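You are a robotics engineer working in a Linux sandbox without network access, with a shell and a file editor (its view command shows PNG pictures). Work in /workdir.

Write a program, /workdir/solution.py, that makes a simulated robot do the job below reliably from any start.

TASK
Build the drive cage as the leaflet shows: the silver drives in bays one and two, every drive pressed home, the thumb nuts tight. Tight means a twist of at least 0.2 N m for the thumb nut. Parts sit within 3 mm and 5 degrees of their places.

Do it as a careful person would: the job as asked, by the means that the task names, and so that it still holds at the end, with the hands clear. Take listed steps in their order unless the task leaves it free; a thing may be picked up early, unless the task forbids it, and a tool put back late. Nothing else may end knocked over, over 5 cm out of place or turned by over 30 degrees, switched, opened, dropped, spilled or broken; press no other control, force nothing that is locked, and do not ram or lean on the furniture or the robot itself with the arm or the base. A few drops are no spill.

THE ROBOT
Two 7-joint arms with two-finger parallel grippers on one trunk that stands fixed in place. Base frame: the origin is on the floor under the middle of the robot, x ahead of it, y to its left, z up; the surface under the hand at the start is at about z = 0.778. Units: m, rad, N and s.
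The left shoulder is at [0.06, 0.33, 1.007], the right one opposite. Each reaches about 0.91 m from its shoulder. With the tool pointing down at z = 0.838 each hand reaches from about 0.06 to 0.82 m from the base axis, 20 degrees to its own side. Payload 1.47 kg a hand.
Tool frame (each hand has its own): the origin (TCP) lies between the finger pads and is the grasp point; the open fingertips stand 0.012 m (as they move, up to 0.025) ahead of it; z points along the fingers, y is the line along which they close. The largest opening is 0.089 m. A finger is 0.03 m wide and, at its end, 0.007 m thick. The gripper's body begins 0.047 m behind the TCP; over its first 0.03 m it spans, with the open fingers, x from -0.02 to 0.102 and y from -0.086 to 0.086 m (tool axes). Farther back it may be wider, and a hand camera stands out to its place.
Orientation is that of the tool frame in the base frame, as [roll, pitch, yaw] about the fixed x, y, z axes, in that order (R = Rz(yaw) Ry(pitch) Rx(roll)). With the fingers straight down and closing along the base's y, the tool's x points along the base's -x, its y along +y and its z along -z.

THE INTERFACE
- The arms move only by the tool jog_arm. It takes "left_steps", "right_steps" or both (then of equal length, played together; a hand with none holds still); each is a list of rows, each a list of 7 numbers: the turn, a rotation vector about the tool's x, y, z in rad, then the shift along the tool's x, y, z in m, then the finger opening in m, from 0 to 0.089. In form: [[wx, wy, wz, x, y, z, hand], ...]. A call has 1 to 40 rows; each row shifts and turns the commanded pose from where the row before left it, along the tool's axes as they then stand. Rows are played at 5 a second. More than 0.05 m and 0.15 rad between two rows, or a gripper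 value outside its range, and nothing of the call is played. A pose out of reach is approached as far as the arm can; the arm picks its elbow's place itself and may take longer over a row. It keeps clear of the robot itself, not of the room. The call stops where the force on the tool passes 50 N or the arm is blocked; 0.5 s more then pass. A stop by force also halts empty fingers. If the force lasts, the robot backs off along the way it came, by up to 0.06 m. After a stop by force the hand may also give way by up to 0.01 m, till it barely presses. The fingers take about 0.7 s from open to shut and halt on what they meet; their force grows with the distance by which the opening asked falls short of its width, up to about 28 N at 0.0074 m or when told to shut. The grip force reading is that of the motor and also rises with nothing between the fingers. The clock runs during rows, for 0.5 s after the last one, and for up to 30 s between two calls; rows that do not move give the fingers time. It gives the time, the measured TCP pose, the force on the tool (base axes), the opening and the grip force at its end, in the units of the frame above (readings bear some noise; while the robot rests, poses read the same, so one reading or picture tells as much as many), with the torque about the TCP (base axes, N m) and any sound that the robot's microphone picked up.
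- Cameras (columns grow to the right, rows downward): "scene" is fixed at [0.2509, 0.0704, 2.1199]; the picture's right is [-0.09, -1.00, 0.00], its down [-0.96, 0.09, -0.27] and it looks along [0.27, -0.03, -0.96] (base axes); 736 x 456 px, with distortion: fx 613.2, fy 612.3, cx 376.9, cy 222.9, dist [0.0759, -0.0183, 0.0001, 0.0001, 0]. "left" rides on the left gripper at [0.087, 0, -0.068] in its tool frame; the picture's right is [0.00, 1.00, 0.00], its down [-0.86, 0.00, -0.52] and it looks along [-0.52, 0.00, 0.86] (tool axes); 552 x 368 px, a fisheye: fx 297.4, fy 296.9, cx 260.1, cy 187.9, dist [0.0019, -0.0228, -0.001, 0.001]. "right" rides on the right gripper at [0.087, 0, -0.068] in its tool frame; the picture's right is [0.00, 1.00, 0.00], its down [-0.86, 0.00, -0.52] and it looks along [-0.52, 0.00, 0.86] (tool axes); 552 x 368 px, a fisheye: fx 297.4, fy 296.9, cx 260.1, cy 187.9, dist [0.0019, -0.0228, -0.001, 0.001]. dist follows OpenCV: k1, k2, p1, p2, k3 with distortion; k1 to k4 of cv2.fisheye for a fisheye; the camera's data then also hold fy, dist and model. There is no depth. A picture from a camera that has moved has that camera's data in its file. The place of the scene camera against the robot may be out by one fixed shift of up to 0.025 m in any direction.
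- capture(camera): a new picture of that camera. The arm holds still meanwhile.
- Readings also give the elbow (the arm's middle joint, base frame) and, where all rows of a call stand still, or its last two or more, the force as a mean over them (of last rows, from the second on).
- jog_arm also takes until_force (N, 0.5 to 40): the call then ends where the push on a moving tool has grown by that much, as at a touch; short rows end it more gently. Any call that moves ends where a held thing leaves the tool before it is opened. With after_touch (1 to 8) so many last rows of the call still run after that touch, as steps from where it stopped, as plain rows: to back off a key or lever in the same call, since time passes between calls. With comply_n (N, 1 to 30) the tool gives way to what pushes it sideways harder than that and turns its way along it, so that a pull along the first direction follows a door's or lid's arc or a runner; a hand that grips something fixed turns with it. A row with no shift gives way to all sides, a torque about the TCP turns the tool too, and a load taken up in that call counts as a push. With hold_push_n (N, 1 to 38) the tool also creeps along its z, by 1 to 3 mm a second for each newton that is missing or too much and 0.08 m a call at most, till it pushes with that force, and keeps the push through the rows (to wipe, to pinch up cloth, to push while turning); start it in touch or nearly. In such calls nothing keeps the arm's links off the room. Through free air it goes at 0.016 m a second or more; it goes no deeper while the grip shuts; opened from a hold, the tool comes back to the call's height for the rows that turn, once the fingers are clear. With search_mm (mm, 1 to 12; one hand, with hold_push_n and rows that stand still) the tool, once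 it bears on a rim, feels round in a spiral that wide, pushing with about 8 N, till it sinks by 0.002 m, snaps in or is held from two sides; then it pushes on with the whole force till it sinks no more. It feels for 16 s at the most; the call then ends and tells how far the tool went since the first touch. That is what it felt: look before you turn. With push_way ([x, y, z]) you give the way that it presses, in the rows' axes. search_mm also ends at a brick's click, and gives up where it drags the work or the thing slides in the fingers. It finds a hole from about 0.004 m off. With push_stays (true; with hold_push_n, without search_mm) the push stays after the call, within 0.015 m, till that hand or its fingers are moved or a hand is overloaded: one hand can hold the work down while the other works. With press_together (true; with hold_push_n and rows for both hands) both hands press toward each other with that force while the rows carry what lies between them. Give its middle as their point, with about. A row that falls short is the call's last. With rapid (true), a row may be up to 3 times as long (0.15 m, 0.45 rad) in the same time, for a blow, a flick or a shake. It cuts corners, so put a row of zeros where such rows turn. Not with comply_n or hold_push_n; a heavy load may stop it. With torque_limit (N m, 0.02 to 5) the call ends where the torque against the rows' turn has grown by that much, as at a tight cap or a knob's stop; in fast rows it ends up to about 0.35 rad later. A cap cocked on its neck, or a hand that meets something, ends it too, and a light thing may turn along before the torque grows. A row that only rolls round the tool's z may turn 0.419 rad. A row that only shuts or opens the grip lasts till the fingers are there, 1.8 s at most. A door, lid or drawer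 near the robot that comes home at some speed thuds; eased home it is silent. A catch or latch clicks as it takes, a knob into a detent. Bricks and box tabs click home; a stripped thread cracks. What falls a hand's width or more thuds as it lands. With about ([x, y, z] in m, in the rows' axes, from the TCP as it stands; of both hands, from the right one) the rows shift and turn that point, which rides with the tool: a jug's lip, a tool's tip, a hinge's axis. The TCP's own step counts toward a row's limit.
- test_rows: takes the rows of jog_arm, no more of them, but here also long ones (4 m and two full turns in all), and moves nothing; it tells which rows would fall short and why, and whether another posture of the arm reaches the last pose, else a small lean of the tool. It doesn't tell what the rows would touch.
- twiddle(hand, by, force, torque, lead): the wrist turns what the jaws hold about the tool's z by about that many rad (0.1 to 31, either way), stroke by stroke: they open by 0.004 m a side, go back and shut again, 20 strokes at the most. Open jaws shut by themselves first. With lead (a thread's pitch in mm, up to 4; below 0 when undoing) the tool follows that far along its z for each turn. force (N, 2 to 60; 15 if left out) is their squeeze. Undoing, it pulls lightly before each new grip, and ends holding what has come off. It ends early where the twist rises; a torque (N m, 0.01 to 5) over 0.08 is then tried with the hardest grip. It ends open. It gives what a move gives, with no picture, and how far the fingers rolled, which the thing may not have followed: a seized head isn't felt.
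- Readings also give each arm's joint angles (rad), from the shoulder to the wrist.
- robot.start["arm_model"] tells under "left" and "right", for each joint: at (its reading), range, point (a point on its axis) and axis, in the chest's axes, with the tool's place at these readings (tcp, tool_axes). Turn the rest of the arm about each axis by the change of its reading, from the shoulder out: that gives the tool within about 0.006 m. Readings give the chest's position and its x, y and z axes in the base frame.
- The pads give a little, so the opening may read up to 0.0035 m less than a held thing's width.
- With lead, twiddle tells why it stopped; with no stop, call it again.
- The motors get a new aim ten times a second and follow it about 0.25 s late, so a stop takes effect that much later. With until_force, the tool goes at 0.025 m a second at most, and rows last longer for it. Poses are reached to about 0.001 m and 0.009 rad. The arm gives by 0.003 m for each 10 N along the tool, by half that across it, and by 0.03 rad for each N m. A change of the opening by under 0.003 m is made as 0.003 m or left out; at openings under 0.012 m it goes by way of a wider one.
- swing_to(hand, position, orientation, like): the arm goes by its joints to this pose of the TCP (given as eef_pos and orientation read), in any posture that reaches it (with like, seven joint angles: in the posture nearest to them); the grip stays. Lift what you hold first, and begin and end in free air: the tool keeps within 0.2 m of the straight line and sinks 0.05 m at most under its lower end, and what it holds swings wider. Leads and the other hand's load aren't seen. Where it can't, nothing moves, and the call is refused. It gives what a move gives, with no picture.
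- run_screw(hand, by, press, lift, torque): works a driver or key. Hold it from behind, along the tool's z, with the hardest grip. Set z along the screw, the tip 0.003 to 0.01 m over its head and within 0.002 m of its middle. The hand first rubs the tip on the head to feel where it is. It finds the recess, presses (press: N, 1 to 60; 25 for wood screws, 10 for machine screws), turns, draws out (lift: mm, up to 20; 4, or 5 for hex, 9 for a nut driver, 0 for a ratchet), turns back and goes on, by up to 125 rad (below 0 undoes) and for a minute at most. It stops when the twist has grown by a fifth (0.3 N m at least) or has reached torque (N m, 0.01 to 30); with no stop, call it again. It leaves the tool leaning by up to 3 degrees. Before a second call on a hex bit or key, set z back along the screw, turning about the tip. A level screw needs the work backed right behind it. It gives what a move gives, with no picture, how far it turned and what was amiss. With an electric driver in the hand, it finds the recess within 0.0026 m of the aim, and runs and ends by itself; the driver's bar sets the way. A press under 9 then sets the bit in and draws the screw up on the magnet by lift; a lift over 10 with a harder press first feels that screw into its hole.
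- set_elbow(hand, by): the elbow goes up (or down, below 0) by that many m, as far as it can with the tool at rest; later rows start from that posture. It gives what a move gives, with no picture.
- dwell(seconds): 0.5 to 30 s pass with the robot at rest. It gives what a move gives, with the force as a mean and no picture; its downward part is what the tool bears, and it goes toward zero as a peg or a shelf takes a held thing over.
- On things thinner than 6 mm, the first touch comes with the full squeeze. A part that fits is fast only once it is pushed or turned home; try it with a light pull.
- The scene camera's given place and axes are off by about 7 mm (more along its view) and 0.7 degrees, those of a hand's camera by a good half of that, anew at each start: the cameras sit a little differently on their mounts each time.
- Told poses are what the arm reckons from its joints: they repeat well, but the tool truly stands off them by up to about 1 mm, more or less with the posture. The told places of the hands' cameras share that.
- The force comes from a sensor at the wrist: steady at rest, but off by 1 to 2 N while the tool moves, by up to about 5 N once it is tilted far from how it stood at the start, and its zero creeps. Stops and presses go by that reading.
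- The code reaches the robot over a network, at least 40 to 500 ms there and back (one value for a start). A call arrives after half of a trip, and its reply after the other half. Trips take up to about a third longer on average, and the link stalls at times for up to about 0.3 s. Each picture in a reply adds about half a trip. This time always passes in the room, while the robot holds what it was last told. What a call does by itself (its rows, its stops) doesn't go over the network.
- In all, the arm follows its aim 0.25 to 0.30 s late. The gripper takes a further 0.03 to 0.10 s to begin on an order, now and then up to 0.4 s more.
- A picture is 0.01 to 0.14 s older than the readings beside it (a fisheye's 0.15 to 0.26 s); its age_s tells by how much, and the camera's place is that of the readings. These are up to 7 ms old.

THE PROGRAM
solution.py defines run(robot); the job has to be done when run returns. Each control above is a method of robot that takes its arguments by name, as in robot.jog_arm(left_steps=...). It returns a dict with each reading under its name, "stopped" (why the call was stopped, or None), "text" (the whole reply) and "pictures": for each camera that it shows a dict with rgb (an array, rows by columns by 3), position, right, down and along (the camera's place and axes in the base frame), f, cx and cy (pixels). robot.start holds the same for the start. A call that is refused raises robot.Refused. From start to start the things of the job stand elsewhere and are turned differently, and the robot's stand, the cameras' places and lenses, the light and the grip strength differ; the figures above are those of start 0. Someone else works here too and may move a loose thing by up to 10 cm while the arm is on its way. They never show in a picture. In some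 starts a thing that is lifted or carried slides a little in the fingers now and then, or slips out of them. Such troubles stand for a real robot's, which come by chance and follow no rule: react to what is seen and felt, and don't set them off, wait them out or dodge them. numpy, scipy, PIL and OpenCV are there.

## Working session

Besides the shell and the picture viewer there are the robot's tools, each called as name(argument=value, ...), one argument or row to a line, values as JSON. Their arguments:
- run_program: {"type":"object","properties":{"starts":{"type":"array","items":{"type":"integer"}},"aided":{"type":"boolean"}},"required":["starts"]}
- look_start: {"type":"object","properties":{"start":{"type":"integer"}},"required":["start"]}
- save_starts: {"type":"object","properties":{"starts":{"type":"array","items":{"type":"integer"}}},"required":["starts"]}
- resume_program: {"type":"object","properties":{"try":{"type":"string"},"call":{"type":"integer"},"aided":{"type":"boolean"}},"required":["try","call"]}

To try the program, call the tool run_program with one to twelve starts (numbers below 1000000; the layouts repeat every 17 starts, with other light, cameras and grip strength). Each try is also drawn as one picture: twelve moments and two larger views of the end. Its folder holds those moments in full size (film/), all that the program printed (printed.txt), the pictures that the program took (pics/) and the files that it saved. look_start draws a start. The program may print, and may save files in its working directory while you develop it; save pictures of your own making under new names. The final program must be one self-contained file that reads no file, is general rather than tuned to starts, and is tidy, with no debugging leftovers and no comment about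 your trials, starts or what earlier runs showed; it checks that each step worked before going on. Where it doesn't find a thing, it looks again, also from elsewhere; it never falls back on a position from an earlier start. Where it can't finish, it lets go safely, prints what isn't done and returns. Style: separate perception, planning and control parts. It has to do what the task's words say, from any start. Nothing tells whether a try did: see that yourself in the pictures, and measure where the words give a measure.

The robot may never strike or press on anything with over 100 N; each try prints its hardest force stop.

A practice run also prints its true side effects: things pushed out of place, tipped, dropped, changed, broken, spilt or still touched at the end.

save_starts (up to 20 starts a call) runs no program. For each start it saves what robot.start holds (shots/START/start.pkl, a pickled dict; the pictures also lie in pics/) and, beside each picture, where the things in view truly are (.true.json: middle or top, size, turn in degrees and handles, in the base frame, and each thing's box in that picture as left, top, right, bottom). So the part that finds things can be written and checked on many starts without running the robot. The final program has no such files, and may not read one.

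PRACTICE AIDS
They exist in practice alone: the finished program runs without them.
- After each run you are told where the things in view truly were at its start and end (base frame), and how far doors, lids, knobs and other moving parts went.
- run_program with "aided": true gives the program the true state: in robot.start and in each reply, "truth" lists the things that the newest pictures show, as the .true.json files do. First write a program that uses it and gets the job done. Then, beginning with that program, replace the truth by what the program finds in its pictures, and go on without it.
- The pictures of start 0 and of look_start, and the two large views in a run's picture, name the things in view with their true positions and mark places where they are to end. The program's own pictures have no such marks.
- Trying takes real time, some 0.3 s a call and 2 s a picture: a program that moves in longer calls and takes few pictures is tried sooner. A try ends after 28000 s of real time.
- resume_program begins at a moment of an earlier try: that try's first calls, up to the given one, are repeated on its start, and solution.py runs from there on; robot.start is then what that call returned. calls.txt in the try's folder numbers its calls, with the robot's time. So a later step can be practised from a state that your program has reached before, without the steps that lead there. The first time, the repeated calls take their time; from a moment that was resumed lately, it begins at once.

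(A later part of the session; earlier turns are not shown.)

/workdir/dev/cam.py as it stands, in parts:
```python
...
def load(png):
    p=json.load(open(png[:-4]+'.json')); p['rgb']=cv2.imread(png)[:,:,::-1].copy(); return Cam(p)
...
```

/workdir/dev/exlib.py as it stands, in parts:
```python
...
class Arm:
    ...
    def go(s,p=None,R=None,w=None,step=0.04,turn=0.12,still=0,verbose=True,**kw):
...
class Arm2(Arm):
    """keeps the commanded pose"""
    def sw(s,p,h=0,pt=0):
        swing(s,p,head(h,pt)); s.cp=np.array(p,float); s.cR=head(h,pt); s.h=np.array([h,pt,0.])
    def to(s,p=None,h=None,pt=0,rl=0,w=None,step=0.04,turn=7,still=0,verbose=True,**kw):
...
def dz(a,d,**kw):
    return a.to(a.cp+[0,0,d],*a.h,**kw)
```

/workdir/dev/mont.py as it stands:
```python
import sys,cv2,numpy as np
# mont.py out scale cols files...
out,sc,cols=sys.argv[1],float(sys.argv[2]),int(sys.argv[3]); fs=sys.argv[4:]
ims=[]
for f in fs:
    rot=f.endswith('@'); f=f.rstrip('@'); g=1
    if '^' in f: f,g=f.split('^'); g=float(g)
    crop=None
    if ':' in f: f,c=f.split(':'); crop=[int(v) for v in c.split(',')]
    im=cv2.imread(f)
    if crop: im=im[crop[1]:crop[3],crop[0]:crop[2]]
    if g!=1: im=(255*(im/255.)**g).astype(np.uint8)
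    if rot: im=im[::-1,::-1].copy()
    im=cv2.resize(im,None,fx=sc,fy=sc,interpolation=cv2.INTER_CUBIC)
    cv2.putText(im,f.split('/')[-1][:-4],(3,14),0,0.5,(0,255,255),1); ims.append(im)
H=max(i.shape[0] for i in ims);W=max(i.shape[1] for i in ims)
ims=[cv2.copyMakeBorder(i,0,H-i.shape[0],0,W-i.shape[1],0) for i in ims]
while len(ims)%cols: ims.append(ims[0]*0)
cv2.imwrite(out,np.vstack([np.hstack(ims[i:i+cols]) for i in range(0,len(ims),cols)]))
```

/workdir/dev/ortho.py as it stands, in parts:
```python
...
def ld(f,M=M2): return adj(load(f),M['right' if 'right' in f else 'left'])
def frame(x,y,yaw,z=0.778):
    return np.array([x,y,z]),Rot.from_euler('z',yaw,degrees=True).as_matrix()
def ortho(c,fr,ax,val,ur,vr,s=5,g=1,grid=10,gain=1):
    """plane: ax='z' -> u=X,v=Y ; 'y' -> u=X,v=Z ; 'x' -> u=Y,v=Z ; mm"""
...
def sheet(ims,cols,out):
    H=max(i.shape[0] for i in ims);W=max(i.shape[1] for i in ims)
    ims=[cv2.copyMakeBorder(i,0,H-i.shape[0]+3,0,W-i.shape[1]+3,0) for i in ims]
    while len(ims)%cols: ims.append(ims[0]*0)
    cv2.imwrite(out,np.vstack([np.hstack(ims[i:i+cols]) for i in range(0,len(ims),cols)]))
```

run_program(
  starts=[2],
)

```text
start 2: the program ran to its end; ended at 43 s after 32 calls; force stops 0; side effects: none; picture: runs/019_start2/film.png
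truly, at the start (base frame, m): cage floor middle [0.547, 0.038, 0.843], turned -90.0 degrees; backplane middle [0.662, 0.052, 0.793], turned -87.0 degrees; grooved wall middle [0.604, -0.145, 0.837], turned -90.0 degrees; grooved wall middle [0.656, -0.145, 0.837], turned 90.0 degrees; divider middle [0.49, 0.385, 0.822], turned -90.0 degrees; divider middle [0.49, 0.349, 0.822], turned -90.0 degrees; divider middle [0.49, 0.313, 0.822], turned -90.0 degrees; divider middle [0.49, 0.277, 0.822], turned -90.0 degrees; divider middle [0.49, 0.241, 0.822], turned -90.0 degrees; divider middle [0.49, 0.205, 0.822], turned -90.0 degrees; cage cover middle [0.481, -0.18, 0.792], turned -97.0 degrees; flash drive middle [0.615, 0.249, 0.832], turned -90.0 degrees; flash drive middle [0.615, 0.387, 0.832], turned -90.0 degrees; disk drive middle [0.615, 0.203, 0.832], turned -90.0 degrees; disk drive middle [0.615, 0.295, 0.832], turned -90.0 degrees; disk drive middle [0.615, 0.341, 0.832], turned -90.0 degrees
truly, at the end (base frame, m): cage floor middle [0.547, 0.038, 0.843], turned -90.0 degrees; backplane middle [0.662, 0.052, 0.793], turned -87.0 degrees; grooved wall middle [0.604, -0.145, 0.837], turned -90.0 degrees; grooved wall middle [0.656, -0.145, 0.837], turned 90.0 degrees; divider middle [0.49, 0.385, 0.822], turned -90.0 degrees; divider middle [0.49, 0.349, 0.822], turned -90.0 degrees; divider middle [0.49, 0.313, 0.822], turned -90.0 degrees; divider middle [0.49, 0.277, 0.822], turned -90.0 degrees; divider middle [0.49, 0.241, 0.822], turned -90.0 degrees; divider middle [0.49, 0.205, 0.822], turned -90.0 degrees; cage cover middle [0.481, -0.18, 0.792], turned -97.0 degrees; flash drive middle [0.615, 0.249, 0.832], turned -90.0 degrees; flash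 drive middle [0.615, 0.387, 0.832], turned -90.0 degrees; disk drive middle [0.615, 0.203, 0.832], turned -90.0 degrees; disk drive middle [0.615, 0.295, 0.832], turned -90.0 degrees; disk drive middle [0.615, 0.341, 0.832], turned -90.0 degrees
swing left [0.42, 0.15, 1.0] want [ 0.4635 -0.2444  0.      2.2013 -0.      1.1847  0.4634] 0.0 got [0.496, -0.241, -0.028, 2.197, -0.012, 1.187, 0.475] [0.4207 0.1498 1.0002] [0.044, 0.34, 1.3041] None 6.0 2.26
swing right [0.42, -0.25, 1.08] want [ 0.2186 -0.3712  0.      2.0855  0.0001  1.4275  1.7895] 0.0 got [0.211, -0.374, 0.007, 2.087, -0.002, 1.426, 1.789] [ 0.4199 -0.2505  1.0797] [0.003, -0.3422, 1.2991] None 11.6 3.12
shot None
shot None
shot None
shot None
shot None
shot None
shot None
shot None
shot None
shot None
shot None
shot None
shot None
shot None
shot None
shot None
shot None
```

```bash
cd /workdir; d=$(ls -d runs/* | tail -1); echo $d; cat $d/log.txt; ls $d/pics | grep png | tr '\n' ' '; python3 dev/mont.py pics/m.png 1 3 $(ls $d/pics/*right.png | tail -9 | sed 's/$/^0.6/')
```

```text
runs/019_start2
0 0.089 [0.42   0.1198 1.0002] [-3.137, 0.0, 0.0] 0.0887 [0.518, -0.195, 0.01, 2.152, -0.002, 1.185, 0.529]
0 0.0 [0.42   0.1198 1.0003] [-3.137, 0.0, 0.0] 0.0 [0.518, -0.195, 0.01, 2.152, -0.002, 1.185, 0.529]
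90 0.0 [0.4204 0.1201 1.0003] [-3.138, 0.0, 1.569] 0.0 [0.363, -0.195, 0.15, 2.152, 0.033, 1.187, 2.068]
90 0.02 [0.4204 0.1201 1.0003] [-3.138, 0.0, 1.569] 0.02 [0.363, -0.195, 0.15, 2.152, 0.033, 1.187, 2.066]
90 0.05 [0.4204 0.1201 1.0003] [-3.138, 0.0, 1.569] 0.05 [0.363, -0.195, 0.15, 2.152, 0.033, 1.187, 2.068]
90 0.076 [0.4204 0.1201 1.0003] [-3.138, 0.0, 1.569] 0.076 [0.363, -0.195, 0.15, 2.152, 0.033, 1.187, 2.068]
90 0.089 [0.4204 0.1201 1.0003] [-3.138, 0.0, 1.569] 0.0887 [0.363, -0.195, 0.15, 2.152, 0.033, 1.187, 2.068]
-90 0.089 [0.4205 0.12   1.0003] [3.14, 0.002, -1.568] 0.0887 [0.592, -0.194, -0.059, 2.152, -0.012, 1.185, -1.03]
[0.42 0.22 0.9 ] [3.14, 0.003, 0.0] 0.0295 [0.344, -0.222, -0.047, 2.478, -0.009, 0.887, 0.304]
000_left.png 000_right.png 000_scene.png 009_right.png 010_left.png 013_right.png 014_left.png 016_right.png 017_left.png 020_right.png 021_left.png 023_right.png 024_left.png 026_right.png 027_left.png 030_right.png 031_left.png 034_right.png 035_left.png 039_right.png 
```

View /workdir/pics/m.png

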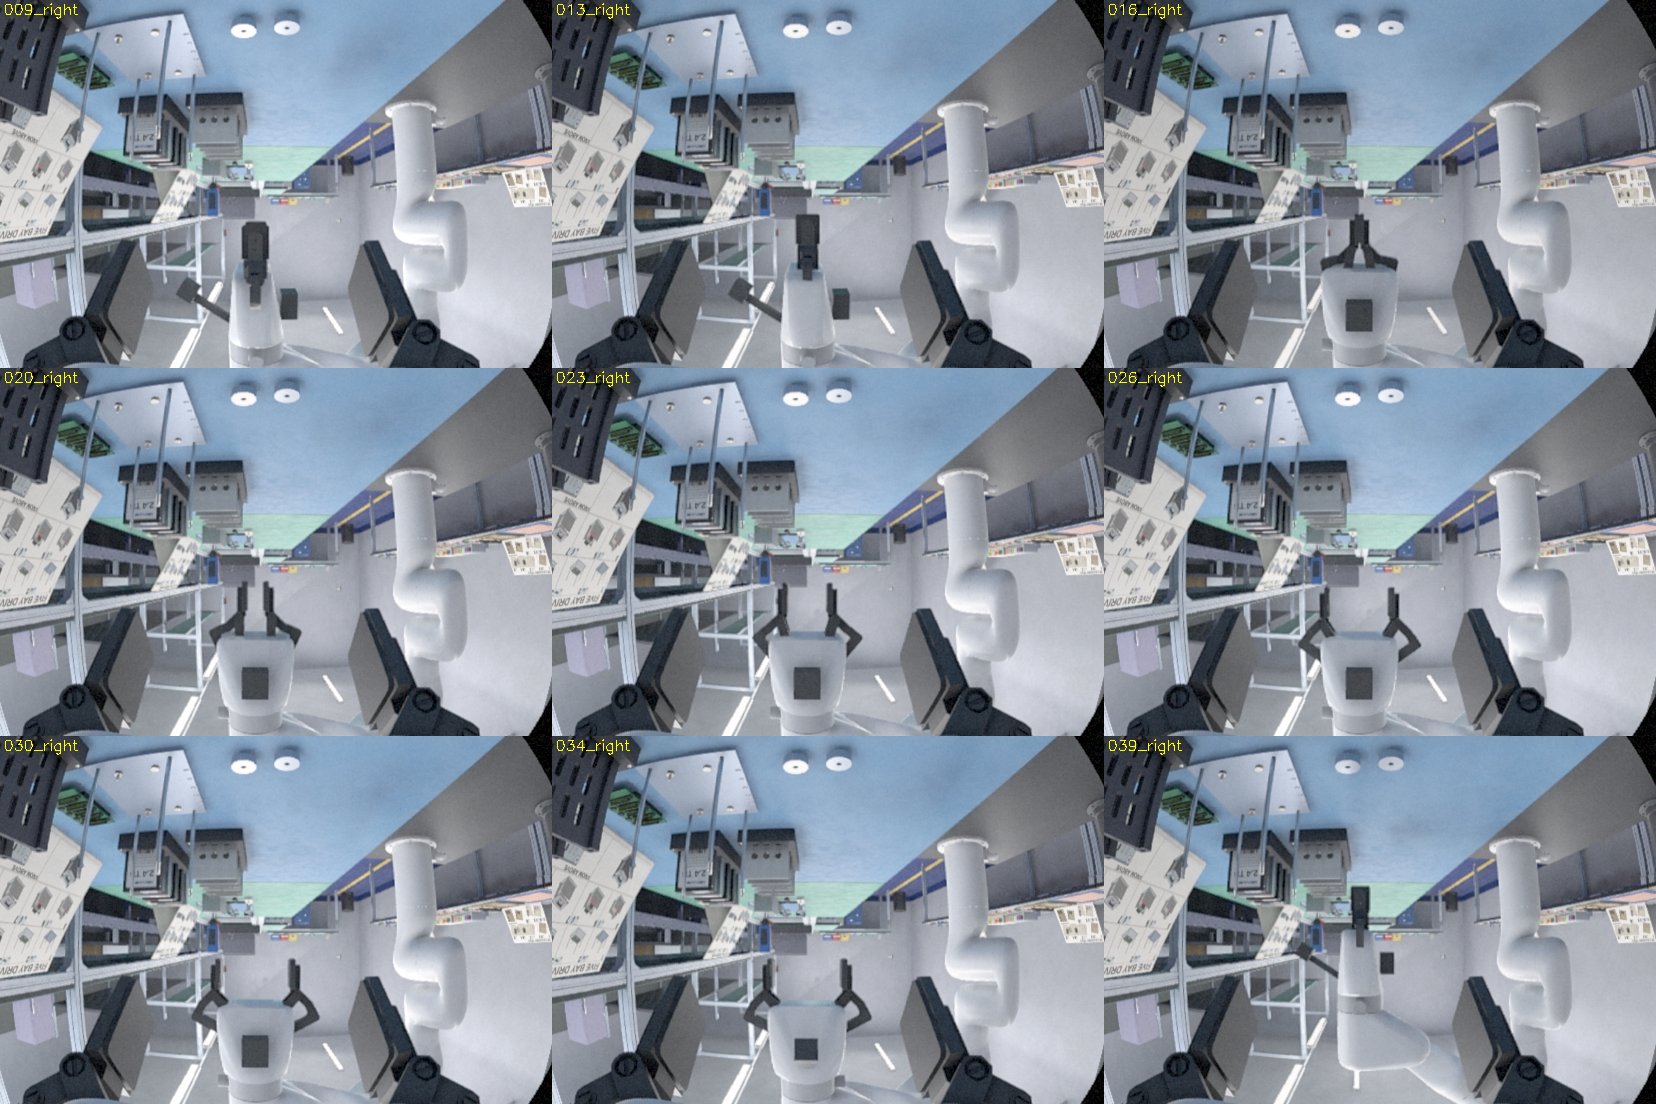

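```bash
cd /workdir; python3 - <<'EOF'
import sys; sys.path.insert(0,'dev')
from ortho import *
M=pickle.load(open('dev/mount2.pkl','rb'))
ims=[]
for f in ('013','016','020','023','030'):
    c=ld(f'runs/019_start2/pics/{f}_right.png',M)
    ims.append(ortho(c,frame(.4203,.12,0,1.0003),'y',0,(-90,115) if f=='013' else (-90,90),(-35,170),s=3,g=.6,grid=10))
c=ld(f'runs/019_start2/pics/039_right.png',M)
ims.append(ortho(c,frame(.42,.22,0,0.9),'y',0,(-220,130),(-40,370),s=1.5,g=.8,grid=20))
sheet(ims,3,'pics/m.png')
EOF
```

```text
(no output)
```

View /workdir/pics/m.png

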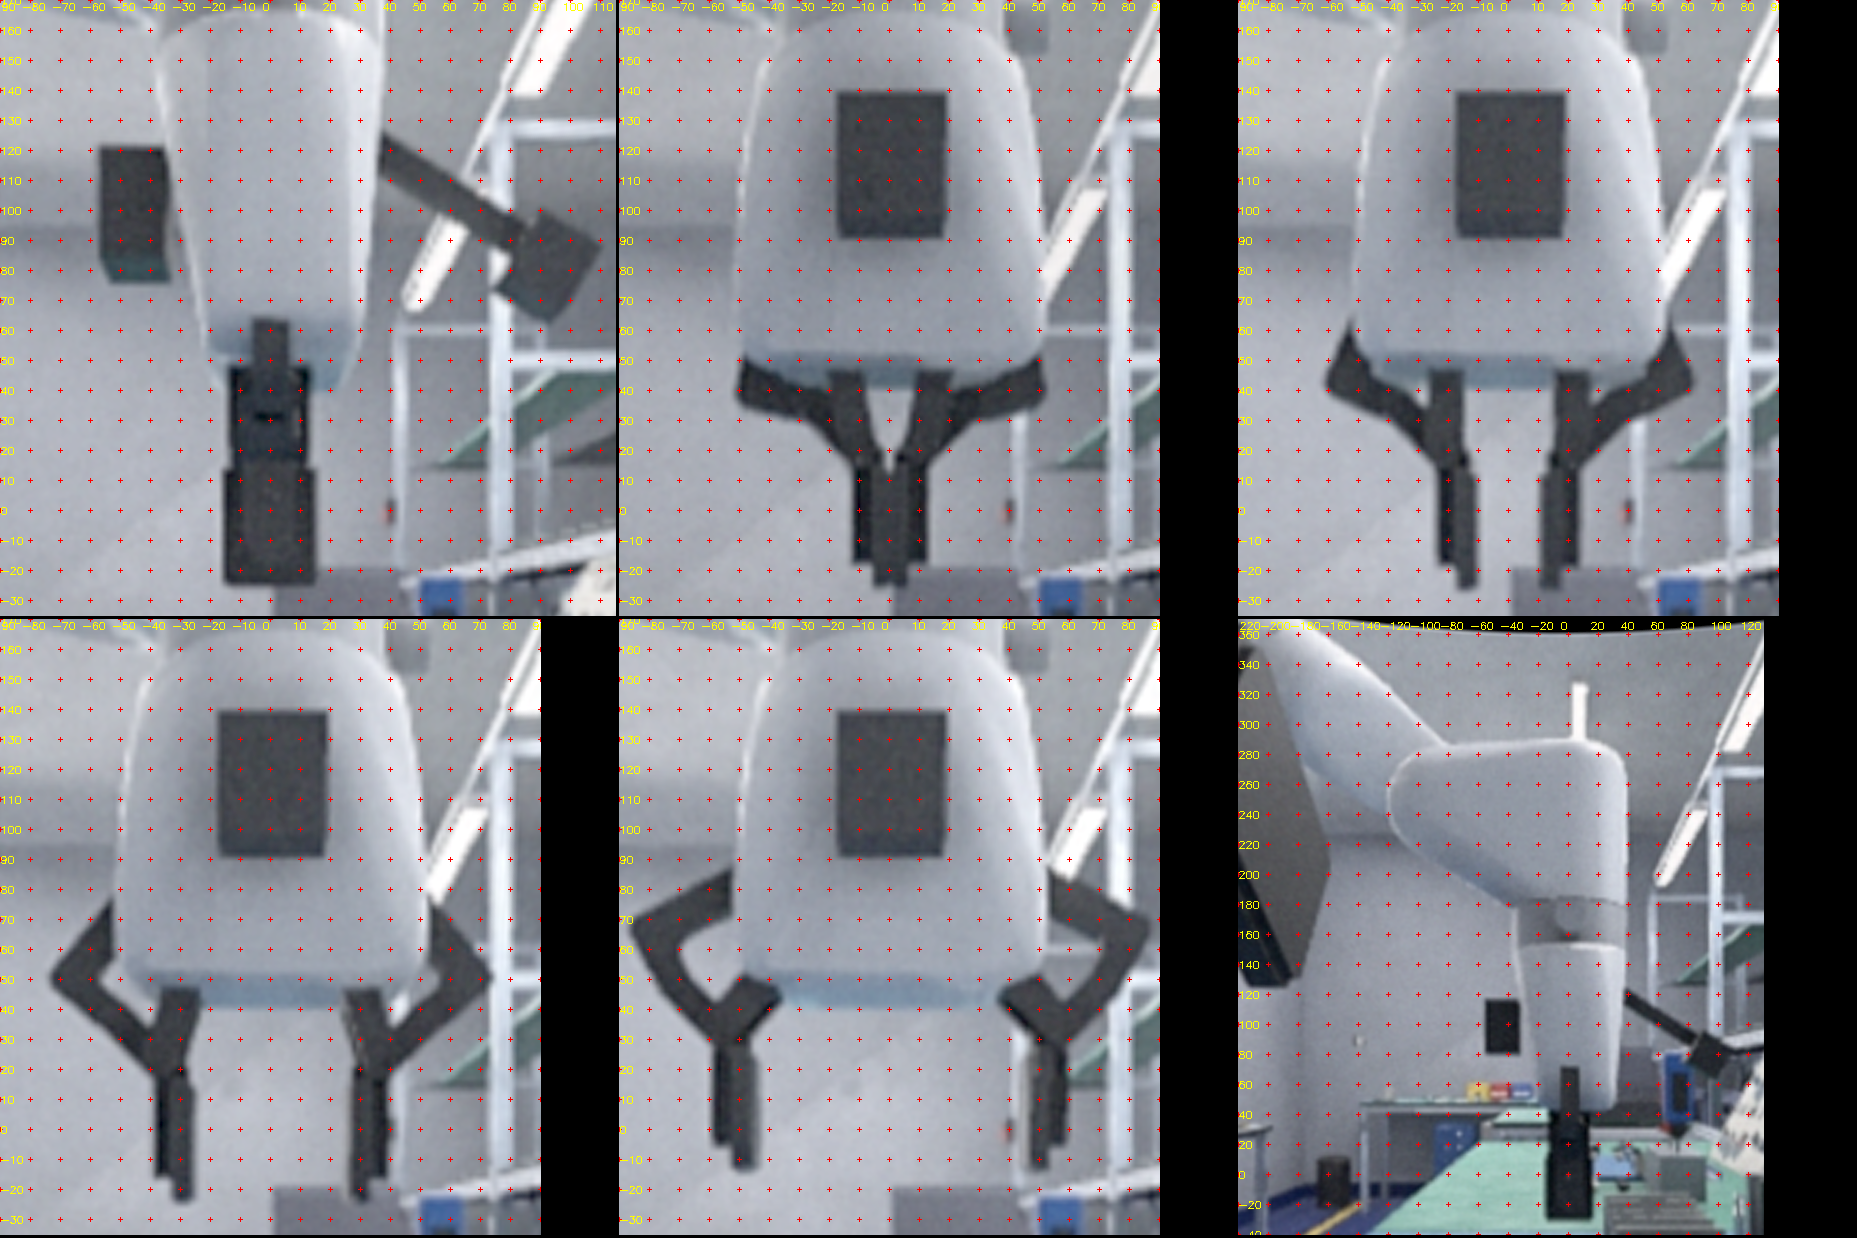

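```bash
cd /workdir
cat dev/exlib.py > solution.py; cat >> solution.py <<'EOF'
def run(robot):
    L=Arm2(robot,'left'); A=Arm2(robot,'right'); q=dict(verbose=False); log=open('log.txt','w')
    L.go(L.p*[1,1,0]+[0,0,1.13],**q); A.go(A.p*[1,1,0]+[0,0,1.13],**q)
    import io,contextlib
    with contextlib.redirect_stdout(io.StringIO()): L.sw([0.42,0.15,1.05]); A.sw([0.42,-0.35,1.08])
    rng=np.random.default_rng(0)
    def rep(tag): print(f'{tag:12s}',np.round((L.p-L.cp)*1000,1),np.round(Rot.from_matrix(L.R@L.cR.T).as_rotvec()*1000,0),L.last['t'],file=log,flush=True)
    for k in range(3):
        L.to([0.45,0.25,1.0],0,**q); L.to([0.38+0.02*k,-0.03,1.0],0,**q); rep('arrive')
        dz(L,0,still=3,**q); rep('still')
        for d in (-3,-3,-3,-3): dz(L,d/1000,**q); rep(f'dz{d}')
        for d in (10,-10,10): dz(L,d/1000,**q); rep(f'dz{d}')
        for d in (-3,-3,-10): dz(L,d/1000,until_force=4,**q); rep(f'uf{d}')
        for d in (0.5,0.5,0.5,-0.5,-0.5,-0.5): L.to(L.cp+[d/1000,0,-0.002],0,**q); rep(f'dx{d}')
        for d in (0.5,0.5,-0.5,-0.5): L.to(L.cp+[0,d/1000,0.002],0,**q); rep(f'dy{d}')
EOF
```

```text
(no output)
```

run_program(
  starts=[2],
)

```text
start 2: the program ran to its end; ended at 77 s after 73 calls; force stops 0; side effects: none; picture: runs/020_start2/film.png
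truly, at the start (base frame, m): cage floor middle [0.547, 0.038, 0.843], turned -90.0 degrees; backplane middle [0.662, 0.052, 0.793], turned -87.0 degrees; grooved wall middle [0.604, -0.145, 0.837], turned -90.0 degrees; grooved wall middle [0.656, -0.145, 0.837], turned 90.0 degrees; divider middle [0.49, 0.385, 0.822], turned -90.0 degrees; divider middle [0.49, 0.349, 0.822], turned -90.0 degrees; divider middle [0.49, 0.313, 0.822], turned -90.0 degrees; divider middle [0.49, 0.277, 0.822], turned -90.0 degrees; divider middle [0.49, 0.241, 0.822], turned -90.0 degrees; divider middle [0.49, 0.205, 0.822], turned -90.0 degrees; cage cover middle [0.481, -0.18, 0.792], turned -97.0 degrees; flash drive middle [0.615, 0.249, 0.832], turned -90.0 degrees; flash drive middle [0.615, 0.387, 0.832], turned -90.0 degrees; disk drive middle [0.615, 0.203, 0.832], turned -90.0 degrees; disk drive middle [0.615, 0.295, 0.832], turned -90.0 degrees; disk drive middle [0.615, 0.341, 0.832], turned -90.0 degrees
truly, at the end (base frame, m): cage floor middle [0.547, 0.038, 0.843], turned -90.0 degrees; backplane middle [0.662, 0.052, 0.793], turned -87.0 degrees; grooved wall middle [0.604, -0.145, 0.837], turned -90.0 degrees; grooved wall middle [0.656, -0.145, 0.837], turned 90.0 degrees; divider middle [0.49, 0.385, 0.822], turned -90.0 degrees; divider middle [0.49, 0.349, 0.822], turned -90.0 degrees; divider middle [0.49, 0.313, 0.822], turned -90.0 degrees; divider middle [0.49, 0.277, 0.822], turned -90.0 degrees; divider middle [0.49, 0.241, 0.822], turned -90.0 degrees; divider middle [0.49, 0.205, 0.822], turned -90.0 degrees; cage cover middle [0.481, -0.18, 0.792], turned -97.0 degrees; flash drive middle [0.615, 0.249, 0.832], turned -90.0 degrees; flash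 drive middle [0.615, 0.387, 0.832], turned -90.0 degrees; disk drive middle [0.615, 0.203, 0.832], turned -90.0 degrees; disk drive middle [0.615, 0.295, 0.832], turned -90.0 degrees; disk drive middle [0.615, 0.341, 0.832], turned -90.0 degrees
```

```bash
cd /workdir; d=$(ls -d runs/* | tail -1); split -l 22 $d/log.txt /tmp/part_; paste /tmp/part_* | sed 's/  */ /g' | cut -c1-170
```

```text
arrive [0.1 0.3 0.5] [-2. 0. 0.] 14.6	arrive [ 0. -0.2 0.3] [2. 0. 0.] 37.4	arrive [-0.3 0.2 0.2] [ 1. 2. -0.] 59.5
still [-0.1 0.2 0.3] [-1. 0. 0.] 16.0	still [-0.1 -0.3 0.3] [0. 0. 0.] 38.8	still [-0.2 0.3 0.2] [1. 0. 0.] 60.9
dz-3 [ 0.3 0.2 -0.1] [-1. 2. 0.] 16.8	dz-3 [-0.3 -0.3 0.1] [ 0. 2. -0.] 39.6	dz-3 [0.1 0.1 1.1] [ 1. 2. -0.] 61.7
dz-3 [0.2 0.1 0.1] [-1. 0. 0.] 18.4	dz-3 [ 0.1 -0.4 0.7] [0. 0. 0.] 40.4	dz-3 [0. 0.2 0.7] [ 1. 2. -0.] 62.5
dz-3 [ 0.4 -0.2 -0.4] [-1. 2. 0.] 19.2	dz-3 [ 0. -0.5 0.4] [ 0. 2. -0.] 41.2	dz-3 [ 0.2 -0.2 0.6] [-2. 0. 0.] 63.3
dz-3 [ 0.5 -0.2 0.1] [-2. 0. 0.] 20.0	dz-3 [ 0.1 -0.7 0.2] [ 0. 2. -0.] 42.0	dz-3 [0.2 0. 0.2] [ 1. 2. -0.] 64.1
dz10 [0. 0.2 0.4] [-2. 0. 0.] 20.8	dz10 [-0.1 -0.5 0.8] [-2. 0. 0.] 42.8	dz10 [-0.3 0.3 0.5] [-2. 0. 0.] 64.9
dz-10 [ 0.5 -0.1 0.6] [-1. 2. 0.] 21.6	dz-10 [ 0.1 -0.8 0. ] [ 0. 2. -0.] 43.6	dz-10 [0.4 0. 0.7] [1. 0. 0.] 65.7
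dz10 [0. 0.1 0.2] [-2. 0. 0.] 22.4	dz10 [ 0.3 -0.1 0.6] [-2. 0. 0.] 44.4	dz10 [-0.2 0.6 0.6] [1. 0. 0.] 66.5
uf-3 [ 0.4 -0.1 0.1] [-1. 2. 0.] 23.2	uf-3 [ 0.1 -1. 0.4] [0. 0. 0.] 45.2	uf-3 [ 0.4 -0.3 0.3] [ 1. 2. -0.] 67.3
uf-3 [ 0.2 0. -0.2] [-1. 2. 0.] 24.0	uf-3 [ 0.4 -0.2 0. ] [ 0. 2. -0.] 46.0	uf-3 [0.1 0.3 0.4] [-2. 0. 0.] 68.1
uf-10 [ 0.3 -0.4 -0.2] [-1. 2. 0.] 25.0	uf-10 [0.1 0. 0.1] [0. 0. 0.] 47.0	uf-10 [-0.1 0.3 0.4] [ 1. 2. -0.] 69.1
dx0.5 [-0.2 -0.2 -0.2] [-1. 2. 0.] 25.8	dx0.5 [-0.4 0.2 0.7] [0. 0. 0.] 47.8	dx0.5 [ 0.5 -0.6 0.5] [1. 0. 0.] 69.9
dx0.5 [ 0.3 0.5 -0.5] [-1. 2. 0.] 26.6	dx0.5 [ 0. -0.5 0.7] [ 0. 2. -0.] 48.5	dx0.5 [ 0.1 -0.5 0.7] [1. 0. 0.] 70.7
dx0.5 [ 0.7 -0.5 0.8] [-2. 0. 0.] 27.4	dx0.5 [-0.1 0.4 0.5] [ 1. 2. -0.] 49.4	dx0.5 [0.2 0.2 0.5] [-1. 2. 0.] 71.5
dx-0.5 [0.2 0.4 0.6] [-1. 0. 0.] 28.2	dx-0.5 [0.7 0.2 0.2] [0. 0. 0.] 50.1	dx-0.5 [ 0. -0.4 0.3] [ 1. 2. -0.] 72.3
dx-0.5 [ 0.1 -0.5 0.7] [-1. 2. 0.] 29.0	dx-0.5 [-0.1 -0.1 0.1] [0. 0. 0.] 51.0	dx-0.5 [-0.3 0.2 0. ] [ 1. 2. -0.] 73.1
dx-0.5 [ 0.6 -0.5 0.5] [-1. 2. 0.] 29.8	dx-0.5 [0.5 0.1 0.3] [ 0. 2. -0.] 51.8	dx-0.5 [0.2 0.6 0.6] [1. 0. 0.] 73.9
dy0.5 [-0.3 -0.2 -0.3] [-2. 0. 0.] 30.6	dy0.5 [ 0.4 -0.7 0.5] [-2. 0. 0.] 52.6	dy0.5 [0.2 0.1 0.8] [-2. 0. 0.] 74.7
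dy0.5 [ 0.8 0.1 -0.3] [-2. 0. 0.] 31.4	dy0.5 [-0.6 -0.1 0.4] [-2. 0. 0.] 53.4	dy0.5 [-0.1 -0.6 1.1] [-2. 0. 0.] 75.5
dy-0.5 [-0.2 -0.4 -0.3] [-2. 0. 0.] 32.2	dy-0.5 [ 0.2 -0.5 0.3] [ 0. 2. -0.] 54.2	dy-0.5 [0.1 0. 0.3] [-2. 0. 0.] 76.3
dy-0.5 [ 0.3 -0.3 -0.2] [-1. 2. 0.] 33.0	dy-0.5 [0.2 0. 0.4] [-2. 0. 0.] 55.0	dy-0.5 [ 0.1 -0.9 0.4] [-2. 0. 0.] 77.1
```

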